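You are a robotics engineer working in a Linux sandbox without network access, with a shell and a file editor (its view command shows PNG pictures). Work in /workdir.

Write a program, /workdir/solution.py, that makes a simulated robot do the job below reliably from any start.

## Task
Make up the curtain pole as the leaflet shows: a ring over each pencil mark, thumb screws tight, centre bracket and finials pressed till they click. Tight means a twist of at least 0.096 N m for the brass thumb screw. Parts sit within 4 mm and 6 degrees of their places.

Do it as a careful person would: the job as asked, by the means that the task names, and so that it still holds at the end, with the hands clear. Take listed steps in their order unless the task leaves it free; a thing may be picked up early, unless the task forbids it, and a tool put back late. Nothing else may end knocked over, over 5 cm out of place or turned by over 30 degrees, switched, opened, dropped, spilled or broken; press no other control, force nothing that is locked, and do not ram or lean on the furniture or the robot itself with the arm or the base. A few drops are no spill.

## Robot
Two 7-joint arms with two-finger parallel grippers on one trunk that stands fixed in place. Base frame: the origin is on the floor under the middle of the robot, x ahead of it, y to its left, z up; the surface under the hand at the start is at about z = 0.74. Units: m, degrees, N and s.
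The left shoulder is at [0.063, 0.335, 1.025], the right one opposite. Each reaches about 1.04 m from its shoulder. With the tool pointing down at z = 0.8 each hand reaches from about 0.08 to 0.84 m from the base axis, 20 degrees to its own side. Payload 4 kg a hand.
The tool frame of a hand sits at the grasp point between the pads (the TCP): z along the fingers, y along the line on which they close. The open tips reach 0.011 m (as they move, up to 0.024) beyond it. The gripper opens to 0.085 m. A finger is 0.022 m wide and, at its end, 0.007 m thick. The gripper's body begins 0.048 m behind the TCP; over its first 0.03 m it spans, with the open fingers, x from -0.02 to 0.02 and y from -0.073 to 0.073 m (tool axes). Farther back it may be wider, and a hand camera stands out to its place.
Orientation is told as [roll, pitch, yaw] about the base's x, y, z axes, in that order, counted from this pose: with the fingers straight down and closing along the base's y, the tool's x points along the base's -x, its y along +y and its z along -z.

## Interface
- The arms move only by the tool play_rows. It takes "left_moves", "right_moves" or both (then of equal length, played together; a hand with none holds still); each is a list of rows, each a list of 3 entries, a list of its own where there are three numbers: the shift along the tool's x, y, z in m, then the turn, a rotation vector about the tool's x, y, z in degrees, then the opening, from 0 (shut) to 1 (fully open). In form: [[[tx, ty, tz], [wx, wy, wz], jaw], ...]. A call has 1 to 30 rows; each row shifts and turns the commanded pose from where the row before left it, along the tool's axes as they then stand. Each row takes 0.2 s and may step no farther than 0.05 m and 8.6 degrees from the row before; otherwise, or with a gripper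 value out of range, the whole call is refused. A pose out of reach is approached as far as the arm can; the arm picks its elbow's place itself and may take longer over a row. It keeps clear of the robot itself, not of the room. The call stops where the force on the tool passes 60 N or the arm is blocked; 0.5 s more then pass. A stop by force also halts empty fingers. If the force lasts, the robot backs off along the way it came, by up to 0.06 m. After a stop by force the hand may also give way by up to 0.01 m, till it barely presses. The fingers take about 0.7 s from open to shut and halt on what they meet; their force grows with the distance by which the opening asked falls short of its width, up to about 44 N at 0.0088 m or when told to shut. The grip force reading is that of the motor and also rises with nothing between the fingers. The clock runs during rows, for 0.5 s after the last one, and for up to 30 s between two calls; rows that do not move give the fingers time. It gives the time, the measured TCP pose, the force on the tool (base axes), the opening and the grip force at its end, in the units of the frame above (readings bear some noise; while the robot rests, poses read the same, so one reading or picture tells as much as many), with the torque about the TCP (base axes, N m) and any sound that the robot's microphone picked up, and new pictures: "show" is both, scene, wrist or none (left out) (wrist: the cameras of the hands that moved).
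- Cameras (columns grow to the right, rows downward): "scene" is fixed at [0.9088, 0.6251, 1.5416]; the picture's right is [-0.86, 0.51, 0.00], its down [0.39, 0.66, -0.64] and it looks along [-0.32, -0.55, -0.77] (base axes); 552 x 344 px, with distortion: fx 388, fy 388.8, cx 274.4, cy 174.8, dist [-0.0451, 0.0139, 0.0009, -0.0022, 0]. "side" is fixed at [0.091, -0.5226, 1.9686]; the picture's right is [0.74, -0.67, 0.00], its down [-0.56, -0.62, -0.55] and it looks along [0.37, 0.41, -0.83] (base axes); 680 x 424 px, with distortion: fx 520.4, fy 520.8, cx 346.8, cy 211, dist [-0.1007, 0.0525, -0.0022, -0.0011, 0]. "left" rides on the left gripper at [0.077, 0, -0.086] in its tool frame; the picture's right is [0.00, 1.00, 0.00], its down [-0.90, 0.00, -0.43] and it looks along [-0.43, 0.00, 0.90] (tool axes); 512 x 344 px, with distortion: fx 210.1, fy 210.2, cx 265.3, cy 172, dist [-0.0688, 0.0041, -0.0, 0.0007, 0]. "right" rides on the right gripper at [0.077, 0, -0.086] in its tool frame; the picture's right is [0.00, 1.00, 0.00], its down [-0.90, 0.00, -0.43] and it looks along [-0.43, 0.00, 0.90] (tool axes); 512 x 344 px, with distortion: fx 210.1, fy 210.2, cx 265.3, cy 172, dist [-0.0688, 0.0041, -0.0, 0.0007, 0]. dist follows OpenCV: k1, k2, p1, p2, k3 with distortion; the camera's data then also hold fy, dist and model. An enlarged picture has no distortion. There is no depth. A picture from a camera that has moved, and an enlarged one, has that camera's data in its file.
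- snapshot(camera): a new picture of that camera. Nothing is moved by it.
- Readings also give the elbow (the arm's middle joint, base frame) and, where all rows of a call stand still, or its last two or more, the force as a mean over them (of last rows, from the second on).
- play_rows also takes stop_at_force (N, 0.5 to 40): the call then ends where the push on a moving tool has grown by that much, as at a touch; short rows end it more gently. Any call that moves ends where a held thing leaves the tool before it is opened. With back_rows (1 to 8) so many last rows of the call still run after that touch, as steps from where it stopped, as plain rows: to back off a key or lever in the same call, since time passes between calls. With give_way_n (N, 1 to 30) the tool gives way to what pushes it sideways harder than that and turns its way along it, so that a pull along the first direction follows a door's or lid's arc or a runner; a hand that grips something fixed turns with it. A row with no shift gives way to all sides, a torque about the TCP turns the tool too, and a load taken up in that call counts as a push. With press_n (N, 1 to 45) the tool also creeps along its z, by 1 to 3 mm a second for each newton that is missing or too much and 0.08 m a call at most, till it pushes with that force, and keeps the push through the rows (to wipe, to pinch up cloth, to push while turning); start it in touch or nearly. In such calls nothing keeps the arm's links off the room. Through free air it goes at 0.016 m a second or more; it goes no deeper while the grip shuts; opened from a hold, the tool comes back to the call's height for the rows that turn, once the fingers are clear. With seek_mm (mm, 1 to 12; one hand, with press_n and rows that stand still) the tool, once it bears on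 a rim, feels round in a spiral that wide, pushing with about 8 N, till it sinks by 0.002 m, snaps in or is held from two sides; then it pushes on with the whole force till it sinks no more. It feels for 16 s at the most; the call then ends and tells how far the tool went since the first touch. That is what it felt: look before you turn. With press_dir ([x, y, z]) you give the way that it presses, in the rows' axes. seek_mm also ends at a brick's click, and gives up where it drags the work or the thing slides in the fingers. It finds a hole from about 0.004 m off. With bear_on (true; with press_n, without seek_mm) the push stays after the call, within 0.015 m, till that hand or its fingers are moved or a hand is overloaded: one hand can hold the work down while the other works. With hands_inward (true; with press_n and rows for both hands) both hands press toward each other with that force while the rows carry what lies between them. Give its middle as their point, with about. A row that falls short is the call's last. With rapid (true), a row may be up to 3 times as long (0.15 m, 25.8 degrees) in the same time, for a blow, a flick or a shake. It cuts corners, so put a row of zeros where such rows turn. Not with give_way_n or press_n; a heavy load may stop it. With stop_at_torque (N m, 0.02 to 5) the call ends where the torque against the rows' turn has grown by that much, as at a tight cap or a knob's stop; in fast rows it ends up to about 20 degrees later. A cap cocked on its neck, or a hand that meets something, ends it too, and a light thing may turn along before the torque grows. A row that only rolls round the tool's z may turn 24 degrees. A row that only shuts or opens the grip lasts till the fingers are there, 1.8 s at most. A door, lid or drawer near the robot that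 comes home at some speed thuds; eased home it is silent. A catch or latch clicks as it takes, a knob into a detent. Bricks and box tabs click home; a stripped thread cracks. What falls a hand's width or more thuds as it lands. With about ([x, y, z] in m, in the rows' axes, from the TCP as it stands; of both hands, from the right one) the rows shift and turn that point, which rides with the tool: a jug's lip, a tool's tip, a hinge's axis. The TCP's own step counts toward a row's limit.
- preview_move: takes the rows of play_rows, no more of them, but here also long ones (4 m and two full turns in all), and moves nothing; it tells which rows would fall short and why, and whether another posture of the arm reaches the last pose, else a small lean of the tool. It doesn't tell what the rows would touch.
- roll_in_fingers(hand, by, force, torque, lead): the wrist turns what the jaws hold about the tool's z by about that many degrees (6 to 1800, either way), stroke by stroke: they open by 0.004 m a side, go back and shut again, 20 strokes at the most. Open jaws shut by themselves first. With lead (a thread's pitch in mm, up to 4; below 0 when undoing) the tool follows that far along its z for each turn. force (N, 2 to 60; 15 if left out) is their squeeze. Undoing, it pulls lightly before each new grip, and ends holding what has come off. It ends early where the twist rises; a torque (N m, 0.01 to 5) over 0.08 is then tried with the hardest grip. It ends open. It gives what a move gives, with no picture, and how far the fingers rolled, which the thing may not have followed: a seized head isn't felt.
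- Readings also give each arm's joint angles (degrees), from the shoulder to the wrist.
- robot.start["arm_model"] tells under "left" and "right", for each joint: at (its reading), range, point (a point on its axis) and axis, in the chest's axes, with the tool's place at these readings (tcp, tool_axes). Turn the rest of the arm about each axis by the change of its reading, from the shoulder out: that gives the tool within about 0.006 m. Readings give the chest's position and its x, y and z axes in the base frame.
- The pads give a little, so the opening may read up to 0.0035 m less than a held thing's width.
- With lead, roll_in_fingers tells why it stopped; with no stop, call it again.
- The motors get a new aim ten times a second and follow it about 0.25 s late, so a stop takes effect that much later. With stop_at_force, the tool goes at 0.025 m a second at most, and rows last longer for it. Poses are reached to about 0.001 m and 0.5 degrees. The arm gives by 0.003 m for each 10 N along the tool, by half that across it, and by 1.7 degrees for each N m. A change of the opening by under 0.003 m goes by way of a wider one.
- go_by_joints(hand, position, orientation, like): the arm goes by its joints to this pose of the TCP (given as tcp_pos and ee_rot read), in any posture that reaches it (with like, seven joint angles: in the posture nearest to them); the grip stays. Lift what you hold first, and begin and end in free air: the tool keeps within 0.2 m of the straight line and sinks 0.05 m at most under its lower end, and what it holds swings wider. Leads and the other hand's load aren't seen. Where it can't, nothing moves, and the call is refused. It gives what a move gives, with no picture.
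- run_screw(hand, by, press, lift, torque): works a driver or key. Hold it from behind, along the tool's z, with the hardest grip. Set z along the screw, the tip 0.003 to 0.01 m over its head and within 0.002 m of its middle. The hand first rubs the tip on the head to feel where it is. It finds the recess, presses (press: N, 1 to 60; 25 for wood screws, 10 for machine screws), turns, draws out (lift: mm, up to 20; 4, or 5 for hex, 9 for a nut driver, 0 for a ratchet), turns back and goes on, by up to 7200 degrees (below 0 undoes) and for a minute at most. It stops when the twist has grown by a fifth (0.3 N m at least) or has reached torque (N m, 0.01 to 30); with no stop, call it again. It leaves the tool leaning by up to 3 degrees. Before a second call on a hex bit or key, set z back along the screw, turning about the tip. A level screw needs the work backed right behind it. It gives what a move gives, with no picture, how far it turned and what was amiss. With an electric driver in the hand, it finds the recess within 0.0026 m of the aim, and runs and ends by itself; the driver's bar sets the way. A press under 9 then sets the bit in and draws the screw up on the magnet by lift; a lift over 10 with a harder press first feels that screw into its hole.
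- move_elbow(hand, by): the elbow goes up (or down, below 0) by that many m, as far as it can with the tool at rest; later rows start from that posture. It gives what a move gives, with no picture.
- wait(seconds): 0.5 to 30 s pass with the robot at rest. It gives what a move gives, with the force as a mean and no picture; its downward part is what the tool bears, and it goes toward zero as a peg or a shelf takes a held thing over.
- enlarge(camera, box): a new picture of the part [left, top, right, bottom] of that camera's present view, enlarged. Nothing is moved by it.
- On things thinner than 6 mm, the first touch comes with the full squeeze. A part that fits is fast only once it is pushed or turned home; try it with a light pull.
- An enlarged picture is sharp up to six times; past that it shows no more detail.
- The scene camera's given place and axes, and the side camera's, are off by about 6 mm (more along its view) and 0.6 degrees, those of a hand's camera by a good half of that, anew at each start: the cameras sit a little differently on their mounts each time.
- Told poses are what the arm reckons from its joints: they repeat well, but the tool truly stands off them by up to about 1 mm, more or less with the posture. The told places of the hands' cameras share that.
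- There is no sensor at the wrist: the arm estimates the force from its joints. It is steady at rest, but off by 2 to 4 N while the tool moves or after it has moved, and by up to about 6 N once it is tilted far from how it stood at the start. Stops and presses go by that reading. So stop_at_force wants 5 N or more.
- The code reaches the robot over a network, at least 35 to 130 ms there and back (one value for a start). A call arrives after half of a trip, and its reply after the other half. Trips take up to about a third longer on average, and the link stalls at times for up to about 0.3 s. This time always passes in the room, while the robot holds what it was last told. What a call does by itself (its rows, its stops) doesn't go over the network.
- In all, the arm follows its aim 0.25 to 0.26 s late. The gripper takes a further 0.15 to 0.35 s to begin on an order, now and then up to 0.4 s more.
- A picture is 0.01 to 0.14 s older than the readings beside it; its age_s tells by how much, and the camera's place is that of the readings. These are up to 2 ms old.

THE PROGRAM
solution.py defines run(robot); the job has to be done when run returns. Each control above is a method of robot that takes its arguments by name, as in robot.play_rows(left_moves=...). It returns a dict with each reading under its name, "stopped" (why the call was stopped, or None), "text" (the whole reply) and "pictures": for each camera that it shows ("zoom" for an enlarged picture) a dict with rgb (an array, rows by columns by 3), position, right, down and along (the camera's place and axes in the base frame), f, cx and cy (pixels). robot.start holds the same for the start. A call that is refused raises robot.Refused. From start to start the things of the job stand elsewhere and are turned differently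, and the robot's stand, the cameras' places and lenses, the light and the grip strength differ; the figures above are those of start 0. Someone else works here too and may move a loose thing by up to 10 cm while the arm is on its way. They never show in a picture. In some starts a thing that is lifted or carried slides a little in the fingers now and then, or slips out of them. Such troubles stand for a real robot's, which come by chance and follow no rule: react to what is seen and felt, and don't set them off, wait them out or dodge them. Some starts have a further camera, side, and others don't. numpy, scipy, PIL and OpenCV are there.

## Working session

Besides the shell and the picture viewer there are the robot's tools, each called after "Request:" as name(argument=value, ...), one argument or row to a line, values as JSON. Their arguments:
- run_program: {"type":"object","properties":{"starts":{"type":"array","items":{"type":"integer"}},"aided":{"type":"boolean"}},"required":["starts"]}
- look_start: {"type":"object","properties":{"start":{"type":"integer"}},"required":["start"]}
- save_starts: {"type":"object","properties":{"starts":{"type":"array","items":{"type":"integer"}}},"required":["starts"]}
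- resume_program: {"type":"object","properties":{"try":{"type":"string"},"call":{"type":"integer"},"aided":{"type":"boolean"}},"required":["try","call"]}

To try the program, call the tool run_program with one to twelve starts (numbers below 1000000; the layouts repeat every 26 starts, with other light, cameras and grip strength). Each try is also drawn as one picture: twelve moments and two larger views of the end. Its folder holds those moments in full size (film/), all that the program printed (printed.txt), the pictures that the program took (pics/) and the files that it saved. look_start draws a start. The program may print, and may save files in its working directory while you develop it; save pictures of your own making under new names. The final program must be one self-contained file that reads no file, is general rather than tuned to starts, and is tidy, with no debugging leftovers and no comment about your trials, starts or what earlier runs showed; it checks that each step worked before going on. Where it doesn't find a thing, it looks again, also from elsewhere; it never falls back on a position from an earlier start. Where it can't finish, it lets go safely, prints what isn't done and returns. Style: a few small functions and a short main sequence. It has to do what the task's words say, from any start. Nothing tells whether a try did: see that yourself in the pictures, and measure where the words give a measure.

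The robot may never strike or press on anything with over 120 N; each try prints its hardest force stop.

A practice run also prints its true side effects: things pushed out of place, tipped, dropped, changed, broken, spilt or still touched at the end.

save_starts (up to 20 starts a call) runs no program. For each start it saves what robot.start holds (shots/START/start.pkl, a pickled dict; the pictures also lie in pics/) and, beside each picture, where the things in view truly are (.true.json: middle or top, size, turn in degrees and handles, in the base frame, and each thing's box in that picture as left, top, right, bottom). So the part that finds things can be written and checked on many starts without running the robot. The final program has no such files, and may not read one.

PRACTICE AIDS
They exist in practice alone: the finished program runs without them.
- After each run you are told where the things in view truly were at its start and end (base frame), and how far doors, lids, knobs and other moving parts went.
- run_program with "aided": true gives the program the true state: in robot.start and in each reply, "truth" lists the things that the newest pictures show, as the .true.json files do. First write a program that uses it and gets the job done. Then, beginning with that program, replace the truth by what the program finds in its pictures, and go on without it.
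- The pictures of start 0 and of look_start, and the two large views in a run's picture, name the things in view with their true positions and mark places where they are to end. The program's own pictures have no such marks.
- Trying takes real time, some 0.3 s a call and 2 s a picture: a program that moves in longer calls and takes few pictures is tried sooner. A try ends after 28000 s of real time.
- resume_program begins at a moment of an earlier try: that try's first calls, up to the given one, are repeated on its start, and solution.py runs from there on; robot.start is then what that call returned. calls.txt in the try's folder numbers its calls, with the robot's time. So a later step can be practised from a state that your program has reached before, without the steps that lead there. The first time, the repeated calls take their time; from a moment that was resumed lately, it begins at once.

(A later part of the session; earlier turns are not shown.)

```bash
cd /workdir/dev; cat c_shape.py d_see.py
```

```text
# ---------------------------------------------------------------- shapes
# A solid is a cloud of points that stands for its convex hull.

def box(centre, size, round_off=0.0):
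    """Box, given in mm."""
    corners = np.array(list(itertools.product((-0.5, 0.5), repeat=3))) * (np.array(size) - 2 * round_off)
    if round_off:
        corners = (corners[:, None] + ball((0, 0, 0), round_off, 150) * 1000).reshape(-1, 3)
    return (corners + centre) / 1000


def ball(centre, radius, count=1500):
    k = np.arange(count) + 0.5
    z, a = 1 - 2 * k / count, k * np.pi * (3 - np.sqrt(5))
    return (np.c_[np.sqrt(1 - z * z) * np.cos(a), np.sqrt(1 - z * z) * np.sin(a), z] * radius + centre) / 1000


def lathe(centre, axis, *profile):
    """Solid of revolution about a coordinate axis, from (place along the axis, radius) pairs in mm."""
    a = np.linspace(0, 2 * np.pi, 64, endpoint=False)[:, None]
    rim = np.cos(a) * np.roll(axis, 1) + np.sin(a) * np.roll(axis, 2)
    return (np.vstack([at * axis + radius * rim for at, radius in profile]) + centre) / 1000


def bar(start, end, radius, width):
    """A flat link of the gripper: round-ended in the y-z plane, of this width along x (metres)."""
    a = np.linspace(0, 2 * np.pi, 8, endpoint=False)
    rim = np.c_[np.cos(a), np.sin(a)] * radius
    flat = np.vstack([start + rim, end + rim])
    return np.vstack([np.c_[np.full(len(flat), x), flat] for x in (-width / 2, width / 2)])


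def tip_reach(gap):
    """How far the finger tips reach beyond the TCP at this opening."""
    return np.sqrt(0.0575 ** 2 - (gap / 2 - 0.0055) ** 2) - 0.033


def finger_links(gap):
    """(start, end, radius, width) of the links of the finger on the +y side."""
    y, tip = gap / 2, tip_reach(gap)
    knuckle = np.array([y + 0.0257, tip - 0.051])
    swing = 0.8 * (1 - gap / 0.085)
    crank = np.array([0.0306 + 0.0317 * np.cos(swing - 0.12), -0.0835 + 0.0317 * np.sin(swing - 0.12)])
    return [(np.array([y + 0.0037, tip - 0.0035]), np.array([y + 0.0037, tip - 0.034]), 0.0037, 0.022),
            (np.array([y + 0.009, tip - 0.013]), np.array([y + 0.009, tip - 0.043]), 0.005, 0.018),
            (np.array([y + 0.008, tip - 0.044]), knuckle, 0.007, 0.028),
            (np.array([y + 0.008, tip - 0.045]), np.array([0.0132, -0.0775]), 0.007, 0.039),
            (knuckle, crank, 0.007, 0.028),
            (crank, np.array([0.0306, -0.0835]), 0.008, 0.028)]


def hand_solids(gap):
    links = [bar(*link) for link in finger_links(gap)]
    pad = box((0, 500 * gap + 3.5, 1000 * tip_reach(gap) - 18.75), (22, 7, 37.5))
    fingers = [pad] + links[1:]
    return fingers + [s * (1, -1, 1) for s in fingers] + [box((0, 0, -100), (62, 80, 72))]


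@functools.lru_cache(None)
def hand_balls(gap):
    """The gripper, its camera and the wrist as balls (x, y, z, radius) in the tool frame."""
    balls = [(x, gap / 2 + 0.0035, tip_reach(gap), 0.0) for x in (-0.011, 0.011)]
    for start, end, radius, width in finger_links(gap):
        along = np.linspace(start, end, int(np.linalg.norm(end - start) / (1.6 * radius)) + 2)
        across = np.linspace(radius - width / 2, width / 2 - radius, max(2, int(width / (1.7 * radius))))
        balls += [(x, y, z, radius) for x in across for y, z in along]
    balls += [(x, -y, z, r) for x, y, z, r in balls]
    balls += [(x, y, -0.082, 0.02) for x in (-0.012, 0.012) for y in (-0.02, 0.02)]
    balls += [(0, 0, z, 0.046) for z in np.arange(-0.115, -0.32, -0.03)]
    balls += [(0.083, y, -0.098, 0.024) for y in (-0.008, 0.008)] + [(0.05, 0, -0.115, 0.02)]
    balls += [(0.056, y, -0.17, 0.026) for y in (-0.025, 0.025)]
    return np.array(balls)


# ---------------------------------------------------------------- fitting outlines to pictures

DARK, WARM = np.array([1.0, 0, 0]), np.array([-1.0, 0, 1.0])   # how log colour changes on leaving a part


class Picture:
    """An undistorted picture of a hand camera, with the hand's own outline as a blind region."""

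    def __init__(self, data, arm):
        self.rgb = data["rgb"].astype(np.float32)
        self.f, self.centre = data["f"], np.array([data["cx"], data["cy"]])
        self.size = np.array(self.rgb.shape[1::-1])
        axes = Rotation.from_matrix(np.column_stack([data["right"], data["down"], data["along"]])).as_matrix()
        self.tool = pose(data["position"], axes) @ inv(CAMERA_AS_TOLD)
        self.arm = arm
        self.blind = np.zeros(self.rgb.shape[:2], np.uint8)
        self.paint(hand_solids(arm.gap), self.tool, 0.001, self.blind)

    @property
    def view(self):
        """Takes base coordinates to the camera's."""
        return inv(self.tool @ self.arm.camera)

    def pixels(self, seen):
        return self.centre + self.f * seen[..., :2] / np.maximum(seen[..., 2:], 0.005)

    def paint(self, solids, T, margin=0.0, onto=None):
        mask = np.zeros_like(self.blind) if onto is None else onto
        for solid in solids:
            seen = apply(self.view @ T, solid)
            if seen[:, 2].max() > 0.01:
                hull = cv2.convexHull(np.clip(self.pixels(seen), -20000, 20000).astype(np.float32))
                hull = np.round(hull * 8).astype(np.int32)
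                cv2.fillConvexPoly(mask, hull, 1, shift=3)
                grow = int(2 * margin * self.f / max(seen[:, 2].mean(), 0.05))
                if grow:
                    cv2.polylines(mask, [hull], True, 1, grow, shift=3)
        return mask

    def hidden(self, points, screens):
        """Which points (base frame) lie behind one of these boxes."""
        frames, halves = screens
        eye = inv(self.view)[:3, 3]
        rays = (points - eye - 0.001 * unit(points - eye)) @ np.swapaxes(frames[:, :3, :3], 1, 2) + 1e-12
        start = (frames[:, :3, :3] @ eye + frames[:, :3, 3])[:, None]
        enter, leave = np.sort([(s * halves[:, None] - start) / rays for s in (-1, 1)], axis=0)
        return (np.maximum(enter.max(2), 0) < np.minimum(leave.min(2), 1)).any(0)

    def inside(self, uv, border=2):
        return ((uv > border) & (uv < self.size - 1 - border)).all(-1)

    def under(self, mask, uv):
        u, v = np.moveaxis(np.clip(np.round(uv), 0, self.size - 1).astype(int), -1, 0)
        return mask[v, u] > 0

    def colours(self, uv, image=None):
        uv = uv.astype(np.float32)
        return cv2.remap(self.rgb if image is None else image, uv[..., 0], uv[..., 1], cv2.INTER_LINEAR,
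                         borderMode=cv2.BORDER_REPLICATE)


def hull_outline(picture, solid, M, spacing):
    """Points of a solid on its outline in the picture, and the outward normals there; M takes it to the camera."""
    uv = picture.pixels(apply(M, solid))
    ring = cv2.convexHull(uv.astype(np.float32), returnPoints=False)[:, 0]
    ring = np.append(ring, ring[0])
    steps = np.diff(uv[ring], axis=0)
    run = np.r_[0, np.cumsum(np.linalg.norm(steps, axis=1))]
    at = np.arange(spacing / 2, run[-1], max(spacing, run[-1] / 1500))
    edge = np.searchsorted(run, at) - 1
    share = ((at - run[edge]) / np.diff(run)[edge])[:, None]
    return (1 - share) * solid[ring[edge]] + share * solid[ring[edge + 1]], unit(steps[edge, ::-1] * (1, -1))


def outline(picture, layers, T, spacing=4.0):
    """The visible outline of a model at T: model points, their normals in the picture, and colour cues."""
    M = picture.view @ T
    found = [(np.zeros((0, 3)), np.zeros((0, 2)), np.zeros((0, 3)))]
    for cue, solids, hiders in layers:
        mask = picture.paint(solids + hiders, T) | picture.blind
        for solid in solids:
            if apply(M, solid)[:, 2].min() < 0.02 or cue is None:
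                continue
            points, normals = hull_outline(picture, solid, M, spacing)
            uv = picture.pixels(apply(M, points))
            keep = picture.inside(uv, 4) & ~picture.under(mask, uv + 2.5 * normals)
            keep &= ~picture.under(picture.blind, uv - 2 * normals)
            found.append((points[keep], normals[keep], np.tile(cue, (keep.sum(), 1))))
    return [np.vstack(column) for column in zip(*found)]


def find_edges(picture, uv, normals, cues, reach):
    """Offset along each normal of the best edge within reach (pixels), and whether it is a clear one."""
    steps = np.arange(-np.ceil(reach) - 4, np.ceil(reach) + 4.1, 0.5)
    line = uv[:, None] + steps[None, :, None] * normals[:, None]
    sideways = normals[:, None, ::-1] * (1, -1)
    profile = sum(picture.colours(line + k * sideways) for k in (-1.2, 0, 1.2)) / 3
    level = np.einsum("nsc,nc->ns", np.log(profile + 10), cues)
    rise = ndimage.gaussian_filter1d(level, 1.0, axis=1)
    rise = rise[:, 11:-5] - rise[:, 5:-11]
    best = 8 + (np.minimum(rise, 0.5 + 0.2 * rise) * np.exp(-0.5 * (steps[8:-8] / reach) ** 2)).argmax(1)
    rows = np.arange(len(uv))[:, None]
    window = profile[rows, best[:, None] + np.arange(-6, 7)]
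    within, beyond = window[:, :3].mean(1), window[:, -3:].mean(1)
    change = beyond - within
    share = np.einsum("nsc,nc->ns", window[:, 2:-2] - within[:, None], change)
    share = np.clip(share / (np.sum(change ** 2, axis=1, keepdims=True) + 1e-6), 0, 1)
    offset = steps[best] + 2.25 - 0.5 * share.sum(1)
    return offset, rise[rows[:, 0], best - 8] > 0.12


def match(picture, layers, T, reach, screens):
    """Pairs of model points and the edge points seen for them within reach (metres), and how many were sought."""
    points, normals, cues = outline(picture, layers, T)
    shown = ~picture.hidden(apply(T, points), screens)
    points, normals, cues = points[shown], normals[shown], cues[shown]
    if not len(points):
        return points, normals, np.zeros((0, 2)), 0
    seen = apply(picture.view @ T, points)
    uv = picture.pixels(seen)
    offset, clear = find_edges(picture, uv, normals, cues, max(2.0, reach * picture.f / np.median(seen[:, 2])))
    return points[clear], normals[clear], (uv + offset[:, None] * normals)[clear], len(points)


def misfits(picture, M, points, normals, edges):
    """Distances of the edges from the outline, in metres at the thing."""
    seen = apply(M, points)
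    return np.sum((picture.pixels(seen) - edges) * normals, axis=1) * seen[:, 2] / picture.f


def solve(residuals, x, spread, noise):
    """Robust Gauss-Newton steps on x, which is held to zero as firmly as its spread says."""
    for _ in range(4):
        r = residuals(x)
        J = np.column_stack([(residuals(x + 1e-5 * e) - r) / 1e-5 for e in np.eye(len(x))])
        w = 0.1 / (noise * (1 + (r / noise) ** 2)) ** 2
        x = x - np.linalg.solve(J.T * w @ J + np.diag(spread ** -2.0), J.T * w @ r + x / spread ** 2)
    return x


def narrowing(reach):
    return [r for r in (0.02, 0.012, 0.007, 0.004, 0.002) if r <= reach] + [0.001, 0.001]


def in_si(spread):
    return np.maximum(np.r_[np.array(spread[:3]) / 1000, np.radians(spread[3:])], 1e-7)


def fit(pictures, thing, spread, reach, frame=None):
    """Move a thing's model until its outline lies on the edges. The spread (3 x mm, 3 x degrees) says how free it is
    in the given frame. Gives the pose, the share of the outline that agrees, and the outline's number of points."""
    frame = thing.pose if frame is None else frame
    local = inv(frame) @ thing.pose
    screens = boxes_of([t for t in pictures[0].arm.cell.things if t is not thing])
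    views = [p.view @ frame for p in pictures]
    grain = min(np.linalg.norm(apply(V @ local, thing.kind.middle)) / p.f for p, V in zip(pictures, views))
    x = np.zeros(6)

    def residuals(x):
        T = twist(x) @ local
        return np.concatenate([misfits(p, V @ T, *m[:3]) for p, V, m in zip(pictures, views, pairs)])

    for reach in narrowing(reach):
        pairs = [match(p, thing.kind.layers, frame @ twist(x) @ local, reach, screens) for p in pictures]
        x = solve(residuals, x, in_si(spread), max(0.4 * reach, 0.7 * grain))
    sought = sum(m[3] for m in pairs)
    return frame @ twist(x) @ local, np.sum(np.abs(residuals(x)) < max(0.0006, 1.2 * grain)) / max(sought, 1), sought


def calibrate(cell, pictures):
    """Fit the batten and the mounts of both hand cameras together."""
    batten, arms = cell.batten, list(cell.arms.values())
    start, screens = batten.pose, boxes_of([t for t in cell.things if t is not batten])
    spread = np.r_[in_si((10, 10, 0.5, 0.05, 0.05, 3)), np.tile(in_si((3, 3, 4, 0.4, 0.4, 0.4)), 2)]
    x = np.zeros(18)

    def residuals(x):
        batten.pose = start @ twist(x[:6])
        for arm, change in zip(arms, x[6:].reshape(2, 6)):
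            arm.camera = CAMERA_AS_TOLD @ twist(change)
        return np.concatenate([misfits(p, p.view @ batten.pose, *m[:3]) for p, m in zip(pictures, pairs)] + [[]])

    pairs = []
    for reach in [0.012] + narrowing(0.012):
        residuals(x)
        pairs = [match(p, BATTEN.layers, batten.pose, reach, screens) for p in pictures]
        x = solve(residuals, x, spread, max(0.4 * reach, 0.0005))
    return np.sum(np.abs(residuals(x)) < 0.001) / max(sum(m[3] for m in pairs), 1)
```

```bash
cd /workdir/dev; cat e_parts.py f_arm.py
```

```text
# ---------------------------------------------------------------- the parts
# Frames: brackets, rings and poles have y along the pole; screws and finials stand on their origin, z up;
# the batten has its origin on the table under its middle and x away from the robot. Sizes are in mm.

TABLE = 0.74
PLATE_TOP, POLE_AXIS, BLOCK_TOP = 0.024, 0.090, 0.106
MARKS = (0.064, 0.108, 0.152)
RING_RADIUS, RING_WIRE, POLE_RADIUS = 0.0187, 0.0024, 0.008


class Kind:
    """What a sort of thing looks like (layers of cue, solids, solids that only hide) and the room it takes."""

    def __init__(self, name, layers, room, rest=0.0, width=0.0):
        self.name, self.layers, self.rest, self.width = name, layers, rest, width
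        self.room = np.array(room, float) / 1000
        self.solids = [solid for _, solids, _ in layers for solid in solids]
        self.balls = np.vstack([self._fill(*b) for b in self.room])
        self.corners = np.vstack([box(*b) for b in room])
        self.middle = (self.corners.min(0) + self.corners.max(0)) / 2

    @staticmethod
    def _fill(centre, size):
        radius = min(size.min() / 2, 0.008)
        spans = [np.linspace(radius - s / 2, s / 2 - radius, int(np.ceil(s / radius / 2))) for s in size]
        return [np.r_[centre + p, radius] for p in itertools.product(*spans)]


def hoop(pieces=20):
    a = np.linspace(0, 2 * np.pi, pieces + 1)
    beads = [ball(1000 * RING_RADIUS * np.array([np.sin(t), 0, np.cos(t)]), 1000 * RING_WIRE, 60) for t in a]
    return [np.vstack(pair) for pair in zip(beads, beads[1:])]


ENDS = (1, -1)
PLATES = [box((0, 0, 23), (48, 52, 2))] + [box((0, 212 * e, 23), (52, 76, 2)) for e in ENDS]
SHOES = [box((0, 193 * e, 28), (45, 42, 8)) for e in ENDS]
LINES = [box((0, 1000 * y * e, 22), (68, 2, 0.2)) for y in MARKS for e in ENDS]
BATTEN = Kind("batten", [(DARK, PLATES + LINES, SHOES), (WARM, [box((0, 0, 11), (75, 500, 22), 1.5)], PLATES + SHOES)],
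              [((0, 0, 12), (75, 500, 24)), ((0, 0, 30), (10, 20, 12)),
               ((0, 193, 28), (45, 42, 8)), ((0, -193, 28), (45, 42, 8))])
CENTRE = Kind("centre bracket",
              [(DARK, [box((0, 0, 67.7), (25, 72, 28.6), 3.2), box((0, 0, 35), (14, 14, 60), 0.7),
                       box((0, 0, 9), (25.4, 36, 18), 1)], []),
               (DARK, [lathe((0, 20 * e, 82), Z, (0, 3.1)) for e in ENDS], [])],
              [((0, 0, 67.7), (25, 72, 28.6)), ((0, 0, 35), (14, 14, 40)), ((0, 0, 9), (26, 36, 18))], width=0.072)
END = Kind("end bracket",
           [(DARK, [lathe((0, 0, 66), Y, (-6.9, 13.1), (-6.3, 13.7), (6.3, 13.7), (6.9, 13.1)),
                    box((0, 0, 30), (13.7, 13.7, 56), 0.5),
                    np.vstack([box((0, 0, 2), (30, 24, 4)), box((0, 0, 2), (24, 30, 4))])], [])],
           [((0, 0, 66), (27, 14, 27)), ((0, 0, 30), (14, 14, 52)), ((0, 0, 2), (30, 30, 4))], width=0.014)
POLE = Kind("half pole",
            [(DARK, [lathe((0, 0, 0), Y, (0, 6.8), (1.2, 7.9), (200.5, 7.9), (201.5, 7))],
              [lathe((0, 0, 0), Y, (190, 4.7), (216, 4.7))])],
            [((0, 101, 0), (15, 202, 7)), ((0, 101, 0), (7, 202, 15)), ((0, 209, 0), (8, 14, 8))], rest=0.024, width=0.016)
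SCREW = Kind("thumb screw",
             [(WARM, [lathe((0, 0, 0), Z, (10, 9.9), (21.5, 9.9), (22, 9.4)), lathe((0, 0, 0), Z, (0, 2.9), (11, 2.9))], [])],
             [((0, 0, 16), (19, 19, 12)), ((0, 0, 5), (6, 6, 10))], width=0.020)
FINIAL = Kind("finial",
              [(WARM, [ball((0, 0, 33.5), 16.1), lathe((0, 0, 0), Z, (0, 11), (1, 12), (11.5, 12), (15.5, 8))], [])],
              [((0, 0, 33.5), (30, 30, 32)), ((0, 0, 9), (23, 23, 18))], width=0.0325)
RING = Kind("ring", [(WARM, hoop(), [])],
            [((0, 0, 19), (28, 5, 5)), ((0, 0, -22), (28, 5, 11)), ((18, 0, 0), (7, 5, 36)), ((-18, 0, 0), (7, 5, 36))],
            rest=0.041, width=0.005)
RACK = Kind("ring rack", [(WARM, [box((0, 0, 3), (60.5, 211, 6)), box((0, 0, 19), (32, 210, 26))], [])],
            [((0, 0, 3), (60, 210, 6)), ((0, 0, 19), (32, 210, 26))])
CRADLE = Kind("pole cradle", [(WARM, [box((0, 0, 3), (88, 132, 6))] + [box((0, 58 * e, 12), (88, 16, 24)) for e in ENDS], [])],
              [((0, 0, 3), (88, 132, 6))] + [((0, 58 * e, 12), (88, 16, 24)) for e in ENDS])
BLOCK = Kind("screw block", [(WARM, [box((0, 0, 9), (40, 100, 18))], [])], [((0, 0, 9), (40, 100, 18))])


class Thing:
    """A thing on the table, in a hand, or seated on the batten; `local` is its pose in that carrier's frame."""

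    def __init__(self, kind, T):
        self.kind, self.carrier, self.local = kind, None, T

    @property
    def pose(self):
        return self.local if self.carrier is None else self.carrier.pose @ self.local

    @pose.setter
    def pose(self, T):
        self.local = T if self.carrier is None else inv(self.carrier.pose) @ T

    def ride(self, carrier):
        T = self.pose
        self.carrier = carrier
        self.pose = T


def boxes_of(things, more=()):
    """The room these things take: for each box, the pose that takes base coordinates to its own, and its half size."""
    boxes = [(t.pose @ pose(centre), size) for t in things for centre, size in t.kind.room] + list(more)
    return np.reshape([inv(T) for T, _ in boxes], (-1, 4, 4)), np.reshape([size for _, size in boxes], (-1, 3)) / 2


# ---------------------------------------------------------------- the room and the arms

CAMERA_AS_TOLD = shift(0.0766, 0, -0.0859) @ turn(Y, -25.5) @ turn(Z, 90)
FULL_GAP = 0.085


class Trouble(Exception):
    """A step did not work out."""


def moved_balls(T, balls):
    """Balls carried by each of the poses T."""
    T = np.reshape(T, (-1, 4, 4))
    centres = np.einsum("nij,mj->nmi", T[:, :3, :3], balls[:, :3]) + T[:, None, :3, 3]
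    return np.c_[centres.reshape(-1, 3), np.tile(balls[:, 3], len(T))]


def link_balls(side, joints):
    elbow, wrist, _ = forward(side, np.atleast_2d(joints))
    points = [SHOULDERS[side] + s * (elbow - SHOULDERS[side]) for s in np.linspace(0.4, 1, 5)]
    points = np.vstack(points + [elbow + s * (wrist - elbow) for s in np.linspace(0.2, 1, 5)])
    return np.c_[points, np.full(len(points), 0.058)]


def crowding(gaps):
    """A cost for passing this close to things; infinite where something would be touched."""
    return np.inf if gaps.min() < 0.0008 else np.sum((np.clip(0.01 - gaps, 0, None) / 0.005) ** 2)


class Cell:
    """The robot and all that is known of the table."""

    def __init__(self, robot):
        self.robot, self.reply = robot, dict(robot.start)
        self.arms = {side: Arm(self, side) for side in OUTWARD}
        self.things, self.batten = [], None
        self.front, self.right, self.left = 0.45, -0.48, 0.48
        self.heard = ""

    def call(self, control, **arguments):
        reply = getattr(self.robot, control)(**arguments)
        self.reply.update(reply)
        self.heard += reply.get("heard", "")
        return reply

    def loose(self, kind):
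        return [t for t in self.things if t.kind is kind and t.carrier is None]

    def seated(self, kind=None):
        return [t for t in self.things if t.carrier is self.batten and kind in (None, t.kind)]

    def keep_out(self):
        """The table, the space past its ends, and the space behind the work, where the leaflet stands."""
        boxes = [(shift(self.front + 0.5, 0, TABLE - 0.1), (1, 3, 0.2)),
                 (shift(0.5, self.left + 0.58, 1), (3, 1, 3)), (shift(0.5, self.right - 0.65, 1), (3, 1, 3))]
        if self.batten is None:
            return boxes + [(shift(1, 0, TABLE), (1.1, 3, 0.24)), (shift(1.35, 0, 1), (1, 3, 1))]
        places = apply(inv(self.batten.pose), [t.pose[:3, 3] for t in self.things if t.carrier is None])
        rear = places[np.abs(places[:, 1]) < 0.38, 0].max() + 0.07
        return boxes + [(self.batten.pose @ shift(rear) @ turn(Y, 15) @ shift(0.15, 0, 0.18), (0.3, 0.7, 0.4))]

    def obstacles(self, ignore=()):
        return boxes_of([t for t in self.things if t not in ignore and not isinstance(t.carrier, Arm)], self.keep_out())


def gaps_to(obstacles, balls):
    """The least distance from the balls to each box."""
    frames, halves = obstacles
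    gaps = np.full(len(frames), 1.0)
    low, high = balls[:, :3].min(0), balls[:, :3].max(0)
    middle = np.abs(frames[:, :3, :3] @ ((low + high) / 2) + frames[:, :3, 3]) - halves
    near = (middle < np.abs(frames[:, :3, :3]) @ ((high - low) / 2) + 0.08).all(1)
    out = np.abs(balls[:, :3] @ np.swapaxes(frames[near, :3, :3], 1, 2) + frames[near, None, :3, 3]) - halves[near, None]
    distance = np.linalg.norm(np.maximum(out, 0), axis=2) + np.minimum(out.max(2), 0) - balls[:, 3]
    gaps[near] = distance.min(1)
    return gaps


def along_path(poses, step=0.015):
    path = [poses[0]]
    for A, B in zip(poses, poses[1:]):
        distance, degrees = apart(A, B)
        count = int(max(distance / step, degrees / 10)) + 1
        path += [between(A, B, (k + 1) / count) for k in range(count)]


class Arm:
    def __init__(self, cell, side):
        self.cell, self.side, self.out = cell, side, OUTWARD[side]
        self.camera = CAMERA_AS_TOLD
        self.aim, self.opening = self.pose, FULL_GAP

    def read(self, name):
        return np.array(self.cell.reply[f"{self.side}_{name}"])

    @property
    def pose(self):
        return pose(self.read("tcp_pos"), Rotation.from_euler("xyz", self.read("ee_rot"), degrees=True).as_matrix() @ TOOL_DOWN)

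    @property
    def gap(self):
        return float(self.read("finger_gap"))

    @property
    def other(self):
        return self.cell.arms["right" if self.side == "left" else "left"]

    @property
    def load(self):
        return next((t for t in self.cell.things if t.carrier is self), None)

    @property
    def rest(self):
        return shift(0.6, 0.38 * self.out, 1.04) @ leaning(0, 22)

    def balls(self):
        balls = hand_balls(self.gap)
        return np.vstack([balls, moved_balls(self.load.local, self.load.kind.balls)]) if self.load else balls

    # planning

    def strains(self, poses):
        """Postures for the first pose, and how hard it is to go on from each through the other poses."""
        joints, strain = map(np.array, zip(*[postures(self.side, T) for T in poses]))
        wrist_roll = np.abs(np.diff(joints[..., 4], axis=0)).max(0, initial=0)
        return joints[0], strain.max(0) + np.minimum(wrist_roll / 90, 1.5) ** 2

    def cost(self, poses, openings, obstacles):
        """How hard it is for the hand to pass through these poses in straight lines, with an opening for each leg."""
        joints, strain = self.strains(poses)
        for k in np.argsort(strain)[:8]:
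            if np.isfinite(strain[k]) and gaps_to(obstacles, link_balls(self.side, joints[k])).min() > 0.005:
                balls = [moved_balls(along_path(poses[n:n + 2]), hand_balls(gap)) for n, gap in enumerate(openings)]
                return strain[k] + crowding(gaps_to(obstacles, np.vstack(balls)))
        return np.inf

    def swings_clear(self, start, end, obstacles):
        """Whether the arm touches nothing on the straight way between two sets of joint angles."""
        joints = np.linspace(start, end, int(np.abs(end - start).max() / 4) + 3)
        tools = forward(self.side, joints)[2]
        other = self.other
        others = np.vstack([link_balls(other.side, other.read("joint angles")), moved_balls(other.pose, other.balls()[::3])])
        balls = self.balls()
        ends = min(gaps_to(obstacles, moved_balls(T, balls)).min() for T in tools[[0, -1]])
        balls = np.vstack([moved_balls(tools, balls[::2]), moved_balls(tools, balls[-20:]), link_balls(self.side, joints)])
        big = balls[balls[:, 3] > 0.006]
        between_arms = np.linalg.norm(big[:, None, :3] - others[:, :3], axis=2) - big[:, None, 3] - others[:, 3]
        return gaps_to(obstacles, balls).min() > min(0.02, ends - 0.002) and between_arms.min() > 0.02

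    def route(self, poses):
        """Stops, each a pose and its joint angles, on a clear way to the first of these poses."""
        obstacles = self.cell.obstacles()
        now, goal = self.read("joint angles"), poses[0]
        over_here, over_goal = (shift(-0.03, 0, max(0.04, 0.99 - T[2, 3])) @ T for T in (self.pose, goal))
        for stops in ([], [over_goal], [over_here], [over_here, over_goal], [self.rest, over_goal],
                      [over_here, self.rest, over_goal]):
            joints, strain = self.strains(poses)
            for k in np.argsort(strain + np.abs(joints - now).max(1) / 100)[:8]:
                if np.isinf(strain[k]) or gaps_to(obstacles, link_balls(self.side, joints[k])).min() < 0.005:
                    continue
                legs = [(goal, joints[k])]
                for T in stops[::-1]:
                    choices, hardship = postures(self.side, T)
                    hardship = hardship + np.abs(choices - (now if T is over_here else legs[0][1])).max(1) / 30
                    legs.insert(0, (T, choices[hardship.argmin()] if np.isfinite(hardship.min()) else None))
                chain = [now] + [q for _, q in legs]
                if all(q is not None for q in chain) and all(self.swings_clear(a, b, obstacles) for a, b in zip(chain, chain[1:])):
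                    return legs
        return None

    # moving

    def travel(self, *poses):
        """Go through free air to the first pose, in a posture that suits the others too."""
        legs = self.route(poses)
        if legs is None and apart(self.other.pose, self.other.rest)[0] > 0.02 and apart(poses[0], self.rest)[0] > 0:
            self.other.park()
            legs = self.route(poses)
        if legs is None:
            raise Trouble(f"the {self.side} arm has no clear way")
        for T, joints in legs:
            orientation = Rotation.from_matrix(T[:3, :3] @ TOOL_DOWN).as_euler("xyz", degrees=True)
            try:
                reply = self.cell.call("go_by_joints", hand=self.side, position=T[:3, 3].tolist(),
                                       orientation=orientation.tolist(), like=joints.tolist())
            except self.cell.robot.Refused as refusal:
                raise Trouble(f"the {self.side} arm cannot go there: {refusal}")
            self.aim = self.pose if reply["stopped"] else T
            if reply["stopped"]:
                raise Trouble(reply["stopped"])

    def park(self):
        if apart(self.pose, self.rest)[0] > 0.02:
            self.travel(self.rest)

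    def rows(self, poses, speed, spin):
        rows = []
        for A, B in zip([self.aim] + list(poses), poses):
            distance, degrees = apart(A, B)
            count = int(max(distance / speed, degrees / spin) / 0.2) + 1
            for k in range(count):
                step = inv(between(A, B, k / count)) @ between(A, B, (k + 1) / count)
                rows.append([step[:3, 3].tolist(), rotvec(step).tolist(), self.opening / FULL_GAP])
        return rows

    def play(self, rows, **options):
        return self.cell.call("play_rows", **{f"{self.side}_moves": rows}, **options)["stopped"]

    def move(self, *poses, speed=0.12, spin=40, **options):
        """Straight lines through these poses; gives the reason if the move was stopped."""
        rows = self.rows(poses, speed, spin)
        for first in range(0, len(rows), 30):
            stopped = self.play(rows[first:first + 30], **options)
            if stopped:
                self.aim = self.pose
                return stopped
        self.aim = poses[-1]
        return None

    def go(self, *poses, **options):
        """A move through free air."""
        stopped = self.move(*poses, **options)
        distance, degrees = apart(self.pose, self.aim)
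        if distance > 0.0018 or degrees > 0.9:
            self.aim = self.pose
        if stopped or distance > 0.015:
            raise Trouble(stopped or f"the {self.side} hand fell short")

    def settle(self, T):
        """Go to T and trim the aim until the measured pose agrees."""
        if apart(self.pose, T)[0] > 0.002:
            self.go(T, speed=0.06)
        for _ in range(4):
            distance, degrees = apart(self.pose, T)
            if distance < 0.00055 and degrees < 0.5:
                break
            self.move(between(self.aim, self.aim @ inv(self.pose) @ T, 0.6))

    def open_to(self, opening):
        self.opening = float(np.clip(opening, 0, FULL_GAP))
        self.play([[[0, 0, 0], [0, 0, 0], self.opening / FULL_GAP]])

    def press(self, direction, newtons, rows=5, **options):
        """Creep along a direction (base axes) until the push is this hard."""
        still = [[[0, 0, 0], [0, 0, 0], self.opening / FULL_GAP]] * rows
        stopped = self.play(still, press_n=newtons, press_dir=(self.pose[:3, :3].T @ direction).tolist(), **options)
        self.aim = self.pose
        return stopped

    # looking

    def picture(self, frame):
        reply = self.cell.call("enlarge", camera=self.side, box=[int(v) for v in frame])
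        return Picture(reply["pictures"]["zoom"], self)

    def look(self, points, margin=0.01):
        """An enlarged picture that takes in these points (base frame)."""
        lens = self.cell.robot.start["pictures"][self.side]
        size = np.array(lens["rgb"].shape[1::-1])
        seen = apply(inv(self.pose @ self.camera), np.atleast_2d(points))
        seen[:, 2] = np.maximum(seen[:, 2], 0.03)
        ray = np.clip(np.vstack([(seen[:, :2] + m) / seen[:, 2:] for m in (-margin, margin)]), -1.5, 1.5)
        uv = (lens["cx"], lens["cy"]) + lens["f"] * ray * (1 + lens["dist"][0] * np.sum(ray ** 2, 1, keepdims=True))
        uv = np.clip(uv, 0, size)
        span = size * max(1 / 6, (np.ptp(uv, axis=0) / size).max())
        corner = np.clip((uv.min(0) + uv.max(0) - span) / 2, 0, size - span)
        return self.picture(np.r_[corner, corner + span])


def viewpoint(target, heading, lean, distance):
    """The tool pose that puts the target in the middle of the hand camera's picture."""
    camera = pose(R=(leaning(heading, lean) @ CAMERA_AS_TOLD)[:3, :3])
    return pose(target) @ camera @ shift(z=-distance) @ inv(CAMERA_AS_TOLD)
```

```bash
cd /workdir/dev; cat g_find.py h_hold.py i_steps.py z_dev.py
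```

```text
# ---------------------------------------------------------------- finding things

ON_TABLE = (8, 8, 0.3, 0.1, 0.1, 8)
IN_HAND = (1.5, 0.5, 1.5, 0.7, 1.5, 0.7)


def upright_at(T):
    return pose(T[:3, 3])


def see(arm, thing, spread, reach, frame=None, points=None):
    """Look at a thing; where the picture agrees with its model, its pose is brought up to date."""
    points = apply(thing.pose, thing.kind.corners if points is None else points)
    T, agreement, count = fit([arm.look(points, 0.003 + reach)], thing, spread, reach, frame)
    if agreement > 0.5 and count > 20:
        thing.pose = T
    return agreement > 0.5 and count > 20


def see_standing(arm, thing, reach):
    spread = (5, 5, 1, 2, 2, 5) if thing.kind is RING else ON_TABLE
    return see(arm, thing, spread, reach, upright_at(thing.pose))


def see_load(arm):
    return see(arm, arm.load, IN_HAND, 0.004, arm.pose @ shift(z=0.012))


def see_batten(arm, y, span=0.07):
    return see(arm, arm.cell.batten, (3, 3, 0.3, 0.03, 0.03, 0.7), 0.004,
               points=box((0, 1000 * y, 22), (75, 2000 * span, 0)))


def batten_pictures(arm):
    """Close pictures of the batten from several sides."""
    cell, pictures = arm.cell, []
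    middle = cell.batten.pose @ shift(0, 0.06 * arm.out, PLATE_TOP)
    for heading, lean, distance in ((0, 30, 0.22), (-50, 50, 0.24), (0, 65, 0.26), (45, 50, 0.24)):
        try:
            arm.travel(viewpoint(middle[:3, 3], yaw_of(middle) + heading * arm.out, lean, distance))
        except Trouble:
            continue
        pictures.append(arm.look(apply(middle, box((0, 0, 0), (60, 230, 0)))))
    return pictures
# ---------------------------------------------------------------- taking hold of parts

def grip(point, heading, lean, width, beyond, aside=0.0):
    """Tool pose in a part's frame: the tips reach `beyond` the point, which lies `aside` of the pads' middle."""
    return pose(point) @ leaning(heading, lean) @ shift(-aside, 0, beyond - tip_reach(width))


def turns(axis, step):
    return [turn(axis, a) for a in range(0, 360, step)]


CENTRE.grips = [grip((0, 0, 0.068), 0, lean, 0.072, 0.016) for lean in (32, 42, 20, 52, 62, 5)]
POLE.grips = [grip((0, 0.09, 0), -90, lean, 0.016, 0.008) for lean in (30, 15, 0)]
SCREW.grips = ([grip((0, 0, 0.0115), 0, lean, 0.02, 0.0, -0.011) for lean in (45, 55, 35)]
               + [grip((0, 0, 0.0115), 0, 0, 0.02, 0.0)])
RING.grips = ([grip((0, 0, 0), 0, lean, 0.005, -0.0145) for lean in (55, 65)]
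              + [grip((0, 0, 0), 0, lean, 0.005, beyond, aside) for lean, beyond, aside in
                 ((42, -0.0125, 0.012), (30, -0.0085, 0.02), (18, -0.006, 0.023))])
END.grips = ([grip((0, 0, 0.031), 0, lean, 0.014, 0.010) for lean in (62, 70, 55)]
             + [grip((0, 0, 0.06), 0, lean, 0.014, 0.012) for lean in (5, 25, 40)])
FINIAL.grips = [grip((0, 0, 0.0335), 0, lean, 0.0325, 0.013) for lean in (-35, -45, 68, 55, -25, 30, 5)]
CENTRE.turns = END.turns = RING.turns = turns(Z, 180)
SCREW.turns = FINIAL.turns = turns(Z, 15)
POLE.turns = turns(Y, 10)


def wide(kind):
    """The opening with which the fingers come to a part."""
    return min(kind.width + 0.014, FULL_GAP)


def eased(kind):
    """The opening with which the fingers leave a part."""
    return kind.width + 0.008


def coming(kind, T):
    """Tool poses and openings for taking hold at T and lifting."""
    return [T @ shift(z=-0.07), T, shift(z=0.06) @ T], [wide(kind), kind.width]


def bringing(kind, path, hold):
    """Tool poses and openings for taking a part along a path from above, and leaving it there."""
    tools = [T @ hold for T in path]
    return [shift(z=0.04) @ tools[0]] + tools + [tools[-1] @ shift(z=-0.06)], [kind.width] * len(path) + [eased(kind)]


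def easiest(arm, kind, moves_for, obstacles):
    """The least cost, and the turn that gives it, among the turns of a part that leave it looking the same."""
    moves = [moves_for(S) for S in kind.turns]
    rough = np.array([strain_at(arm.side, tools[-2]) if tools[0][2, 2] < -0.15 else np.inf for tools, _ in moves])
    best = (np.inf, None)
    for k in np.argsort(rough):
        if rough[k] >= best[0]:
            break
        best = min(best, (arm.cost(*moves[k], obstacles), kind.turns[k]), key=lambda b: b[0])
    return best


def ways_to_bring(thing, path, arms):
    """(cost, arm, grip, turn) for each grip with which one of the arms can take the thing along the path."""
    kind, obstacles, ways = thing.kind, arms[0].cell.obstacles([thing]), []
    for arm, (rank, hold) in itertools.product(arms, enumerate(kind.grips)):
        cost, S = easiest(arm, kind, lambda S: bringing(kind, path, S @ hold), obstacles)
        if np.isfinite(cost):
            ways.append((cost + 0.4 * rank, arm, hold, S))
    return sorted(ways, key=lambda way: way[0])


def best_plan(thing, T, ways):
    """The cheapest way that also suits taking the thing from T: cost, arm, grip, turn there and turn at the goal."""
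    kind, best = thing.kind, (np.inf,)
    for cost, arm, hold, at_goal in ways:
        if cost < best[0]:
            more, here = easiest(arm, kind, lambda S: coming(kind, T @ S @ hold), arm.cell.obstacles([thing]))
            best = min(best, (cost + more, arm, hold, here, at_goal), key=lambda b: b[0])
    return best


def holds(arm, kind):
    return kind.width - 0.0045 < arm.gap < kind.width + 0.002


def take(arm, thing, hold):
    """Pick a thing up, with the tool at `hold` in its frame. False if it is not where it was, or got away."""
    kind = thing.kind
    arm.travel(*coming(kind, thing.pose @ hold)[0])
    arm.open_to(max(wide(kind), 0.05))
    if not see_standing(arm, thing, 0.012):
        return False
    arm.open_to(wide(kind))
    arm.go(thing.pose @ hold @ shift(z=-0.05))
    arm.settle(thing.pose @ hold)
    if not see_standing(arm, thing, 0.004):
        return False
    arm.settle(thing.pose @ hold)
    arm.open_to(0)
    if not holds(arm, kind):
        return False
    see_standing(arm, thing, 0.002)
    thing.ride(arm)
    arm.go(shift(z=0.06) @ arm.aim, speed=0.08)
    return holds(arm, kind)


def fetch(cell, kind, path):
    """Take one of the loose parts of this kind to above the start of a path on the batten.
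    Gives the arm, the part, and the path turned to suit the grip."""
    places = [cell.batten.pose @ T for T in path]
    things = cell.loose(kind)
    ways = ways_to_bring(things[0], places, list(cell.arms.values()))
    (cost, arm, hold, here, at_goal), thing = min(((best_plan(t, t.pose, ways), t) for t in things), key=lambda p: p[0][0])
    if not take(arm, thing, here @ hold):
        raise Trouble("take")
    arm.travel(*bringing(kind, places, at_goal @ hold)[0])
    return arm, thing, [T @ at_goal @ inv(here) for T in path]


def tool_for(arm, local):
    """The tool pose that puts the load at this pose on the batten."""
    return arm.cell.batten.pose @ local @ inv(arm.load.local)


def let_go(arm, local):
    thing = arm.load
    arm.open_to(eased(thing.kind))
    thing.carrier, thing.local = arm.cell.batten, local
    arm.go(arm.aim @ shift(z=-0.06))


def hold_down(arm):
    """Press the batten onto the table with shut fingers, and keep pressing."""
    cell = arm.cell
    spot = cell.batten.pose @ shift(-0.02, 0.135 * arm.out, 0.022)
    options = [spot @ grip((0, 0, 0), heading * arm.out, lean, 0, 0, -0.011)
               for lean in (50, 40, 60) for heading in (0, -20, 20, -40)]
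    moves = [[T @ shift(z=-0.06), shift(z=0.004) @ T] for T in options]
    obstacles = cell.obstacles([cell.batten])
    above, near = min(moves, key=lambda move: arm.cost(move, [0], obstacles))
    arm.open_to(0)
    arm.travel(above, near)
    arm.go(near)
    arm.press(-Z, 25, rows=10, bear_on=True)


def stop_holding(arm):
    arm.move(shift(z=0.03) @ arm.aim, shift(-0.03, 0, 0.07) @ arm.aim, speed=0.06)
    arm.aim = arm.pose
# ---------------------------------------------------------------- where the parts go (batten frame; end is 1 or -1)

POLE_START, POLE_END = 0.002, 0.204


def facing(end):
    return turn(Z, 90 - 90 * end)


def centre_path():
    return [shift(z=PLATE_TOP + 0.022), shift(z=PLATE_TOP)]


def pole_path(end):
    return [facing(end) @ shift(0, y, POLE_AXIS) for y in (0.044, POLE_START)]


def screw_path(end):
    return [shift(0, 0.02 * end, z) for z in (BLOCK_TOP + 0.008, POLE_AXIS + POLE_RADIUS)]


def ring_path(end, mark):
    hanging = POLE_AXIS + POLE_RADIUS + RING_WIRE - RING_RADIUS
    return [shift(0, y * end, z) for y, z in ((0.245, POLE_AXIS), (mark, POLE_AXIS), (mark, hanging + 0.001))]


def bracket_path(end):
    return [shift(0, y * end, PLATE_TOP + z) for y, z in ((0.25, 0.004), (0.234, 0.004), (0.234, 0), (0.194, 0))]


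def finial_path(end):
    return [facing(end) @ shift(0, y, POLE_AXIS) @ turn(X, -90) for y in (POLE_END + 0.024, POLE_END)]
# ---- development aids
import pickle, sys, time, traceback, base64, zlib, builtins
np.set_printoptions(precision=4, suppress=True, linewidth=190)
LOG = open('log.txt', 'w', buffering=1)
def log(*a): builtins.print(*a, file=LOG)
class Dev: torque = False; quiet = False; calls = 0; pics = 0; tag = ''; cell = None; t0 = time.time()
_call = Cell.call
def _logged(self, control, **k):
    Dev.cell = self
    r = _call(self, control, **k); Dev.calls += 1
    if control not in ('enlarge', 'snapshot'):
        h = k.get('hand') or ('left' if 'left_moves' in k else 'right')
        extra = {a: b for a, b in r.items() if a not in KNOWN and 'allow' not in a and 'mean' not in a and 'still' not in a}
        opts = {a: np.round(b, 2).tolist() if not isinstance(b, (bool, str)) else b for a, b in k.items() if 'moves' not in a and a not in ('hand', 'position', 'orientation', 'like')}
        c = lambda v: str(v).replace(',', '')
        opts.pop('press_dir', 0)
        log(f"  #{Dev.calls} {r.get('time_s')} {control[:2]} {h[0]}{len(k.get(h + '_moves', []))} {opts or ''}", c(r.get(h + '_tcp_pos')), c(r.get(h + '_ee_rot')), 'F', c(r.get(h + '_mean force', r.get(h + '_wrist_force'))), 'M' + c(r.get(h + '_ft_torque')) if Dev.torque else '', 'g', r.get(h + '_finger_gap'), r.get(h + '_grip_force'),
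            np.round(r.get(h + '_joint angles')).astype(int).tolist() if control[:2] == 'go' else '', r['stopped'] or '', extra or '')
    return r
Cell.call = _logged
KNOWN = {'stopped', 'text', 'time_s', 'pictures', 'truth', 'chest position', 'chest axes'} | {f'{h}_{n}' for h in ('left', 'right') for n in ('tcp_pos', 'ee_rot', 'wrist_force', 'ft_torque', 'finger_gap', 'grip_force', 'joint angles', 'elbow')}
_pinit = Picture.__init__
def _pic(self, data, arm):
    _pinit(self, data, arm); Dev.pics += 1
    self.name = f'p{Dev.calls + 0:04d}'
    things = [(t.kind.name, t.pose, 'hand' if isinstance(t.carrier, Arm) else 'batten' if t.carrier else None) for t in arm.cell.things]
    d = dict(data, side=arm.side, gap=arm.gap, camera=arm.camera, things=things, T=arm.pose, q=arm.read('joint angles'), other_q=arm.other.read('joint angles'), other_T=arm.other.pose, truth=arm.cell.reply.get('truth'))
    d['rgb'] = cv2.imencode('.png', data['rgb'])[1]
    pickle.dump(d, open(self.name + '.pkl', 'wb'))
Picture.__init__ = _pic
_fit = fit
FITS = []
def fit(pictures, thing, spread, reach, frame=None):
    r = _fit(pictures, thing, spread, reach, frame)
    F = thing.pose if frame is None else frame
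    D = inv(F) @ r[0] @ inv(thing.pose) @ F
    if not Dev.quiet:
        log(f"    fit {thing.kind.name} {[p.name for p in pictures][:2]} d={np.round(D[:3, 3] * 1000, 2)} r={np.round(rotvec(D), 2)} q={r[1]:.2f} n={r[2]} at {r[0][:3, 3]}")
        FITS.append(([p.name for p in pictures], thing.kind.name, thing.pose, r[0]))
    return r
def scene(cell, name, P=None, size=0.15, cam='scene'):
    lens = cell.robot.start['pictures'].get(cam) or START_LENS[cam]
    c = np.array([lens['right'], lens['down'], lens['along']]) @ (np.array(P) - lens['position']); u = np.array([lens['cx'], lens['cy']]) + lens['f'] * c[:2] / c[2]; w = size / c[2] * lens['f'] / 2
    H, W = lens['rgb'].shape[:2]
    r = cell.call('enlarge', camera=cam, box=[int(max(0, u[0] - 1.6 * w)), int(max(0, u[1] - w)), int(min(W, u[0] + 1.6 * w)), int(min(H, u[1] + w))])
    cv2.imwrite(name + '.png', r['pictures']['zoom']['rgb'][..., ::-1])
def truth(cell, *names):
    r = cell.call('snapshot', camera='side'); t = r.get('truth') or []
    log('TRUTH', [(x['name'], x['centre'], x['yaw'], x['tilt']) for x in t if any(n in x['name'] for n in names)])
def save_state(cell, name):
    ix = {id(t): i for i, t in enumerate(cell.things)}
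    st = dict(things=[(t.kind.name, t.local, t.carrier.side if isinstance(t.carrier, Arm) else ix.get(id(t.carrier))) for t in cell.things],
              arms={s: {k: v for k, v in a.__dict__.items() if k != 'cell'} for s, a in cell.arms.items()},
              cell={k: v for k, v in cell.__dict__.items() if k not in ('robot', 'reply', 'arms', 'things', 'batten')}, calls=Dev.calls,
              lens={c: {k: (v if k != 'rgb' else np.zeros(v.shape[:2] + (0,))) for k, v in p.items()} for c, p in cell.robot.start['pictures'].items()})
    pickle.dump(st, open(f'state_{name}.pkl', 'wb')); log('STATE', name, 'call', Dev.calls, 'time', cell.reply['time_s'], 'real', round(time.time() - Dev.t0))
def load_state(robot, text):
    st = pickle.loads(zlib.decompress(base64.b64decode(text)))
    robot.start['pictures'] = st['lens']
    cell = Cell(robot); K = {v.name: v for v in globals().values() if isinstance(v, Kind)}
    cell.things = [Thing(K[n], T) for n, T, c in st['things']]
    for t, (n, T, c) in zip(cell.things, st['things']): t.carrier = cell.arms[c] if isinstance(c, str) else None if c is None else cell.things[c]
    cell.batten = next(t for t in cell.things if t.kind is BATTEN)
    for s, a in st['arms'].items(): cell.arms[s].__dict__.update(a)
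    cell.__dict__.update(st['cell']); Dev.calls = st['calls']
    return cell
def guarded(body):
    def run(robot):
        try: body(robot)
        except Exception: log(traceback.format_exc()); builtins.print(traceback.format_exc()[-200:])
        pickle.dump(FITS, open('fits.pkl', 'wb')); log('END real', round(time.time() - Dev.t0), 'calls', Dev.calls, 'pics', Dev.pics)
    return run
KINDS={'oak batten':BATTEN,'centre bracket':CENTRE,'end bracket':END,'half pole':POLE,'brass thumb screw':SCREW,'brass ball finial':FINIAL,'brass curtain ring':RING}
def from_truth(tt):
    things=[]
    for t in tt:
        k=KINDS.get(t['name']); x,y,z=t['centre']
        if k is None: continue
        if k is BATTEN: T=standing(x,y,TABLE,(t['yaw']+180)%180-90)
        elif k is POLE: T=standing(x,y,TABLE+k.rest,(t['yaw']+90)%180-90)
        elif k is RING: T=standing(x,y,TABLE+k.rest,(t['yaw']+180)%180-90)
        elif k is SCREW and t['tilt']>150: T=standing(x,y,TABLE+0.022)@turn(X,180)
        else: T=standing(x,y,TABLE,t['yaw']+90)
        things.append(Thing(k,T))
    poles=sorted([t for t in things if t.kind is POLE],key=lambda t:t.pose[0,3]); rings=[t for t in things if t.kind is RING]
    if len(poles)==2:
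        T=poles[0].pose.copy(); T[:3,3]=(poles[0].pose[:3,3]+poles[1].pose[:3,3])/2; T[2,3]=TABLE; things.append(Thing(CRADLE,T))
        poles[0].pose=poles[0].pose@shift(y=-0.108); poles[1].pose=poles[1].pose@turn(Z,180)@shift(y=-0.108)
    if len(rings)==6:
        T=rings[0].pose.copy(); T[:3,3]=np.mean([r.pose[:3,3] for r in rings],0); T[2,3]=TABLE; things.append(Thing(RACK,T))
    return things
def aided_things(cell):
    tt=[]
    for cam in ('scene','side','left','right'):
        if cam in cell.robot.start['pictures']:
            for t in cell.call('snapshot',camera=cam).get('truth') or []:
                if not any(o['name']==t['name'] and o['centre']==t['centre'] for o in tt): tt.append(t)
    cell.things=from_truth(tt); cell.batten=next(t for t in cell.things if t.kind is BATTEN)
    ys=[t.pose[1,3] for t in cell.things]; cell.left=max(0.42,max(ys)+0.04); cell.right=min(-0.54,min(ys)-0.04)
    log([t.kind.name for t in cell.things])
def where(cell,thing):
    T=inv(cell.batten.pose)@thing.pose; log('    AT',thing.kind.name,np.round(T[:3,3]*1000,1),'y',np.round(T[:3,1],3),'z',np.round(T[:3,2],3))
```

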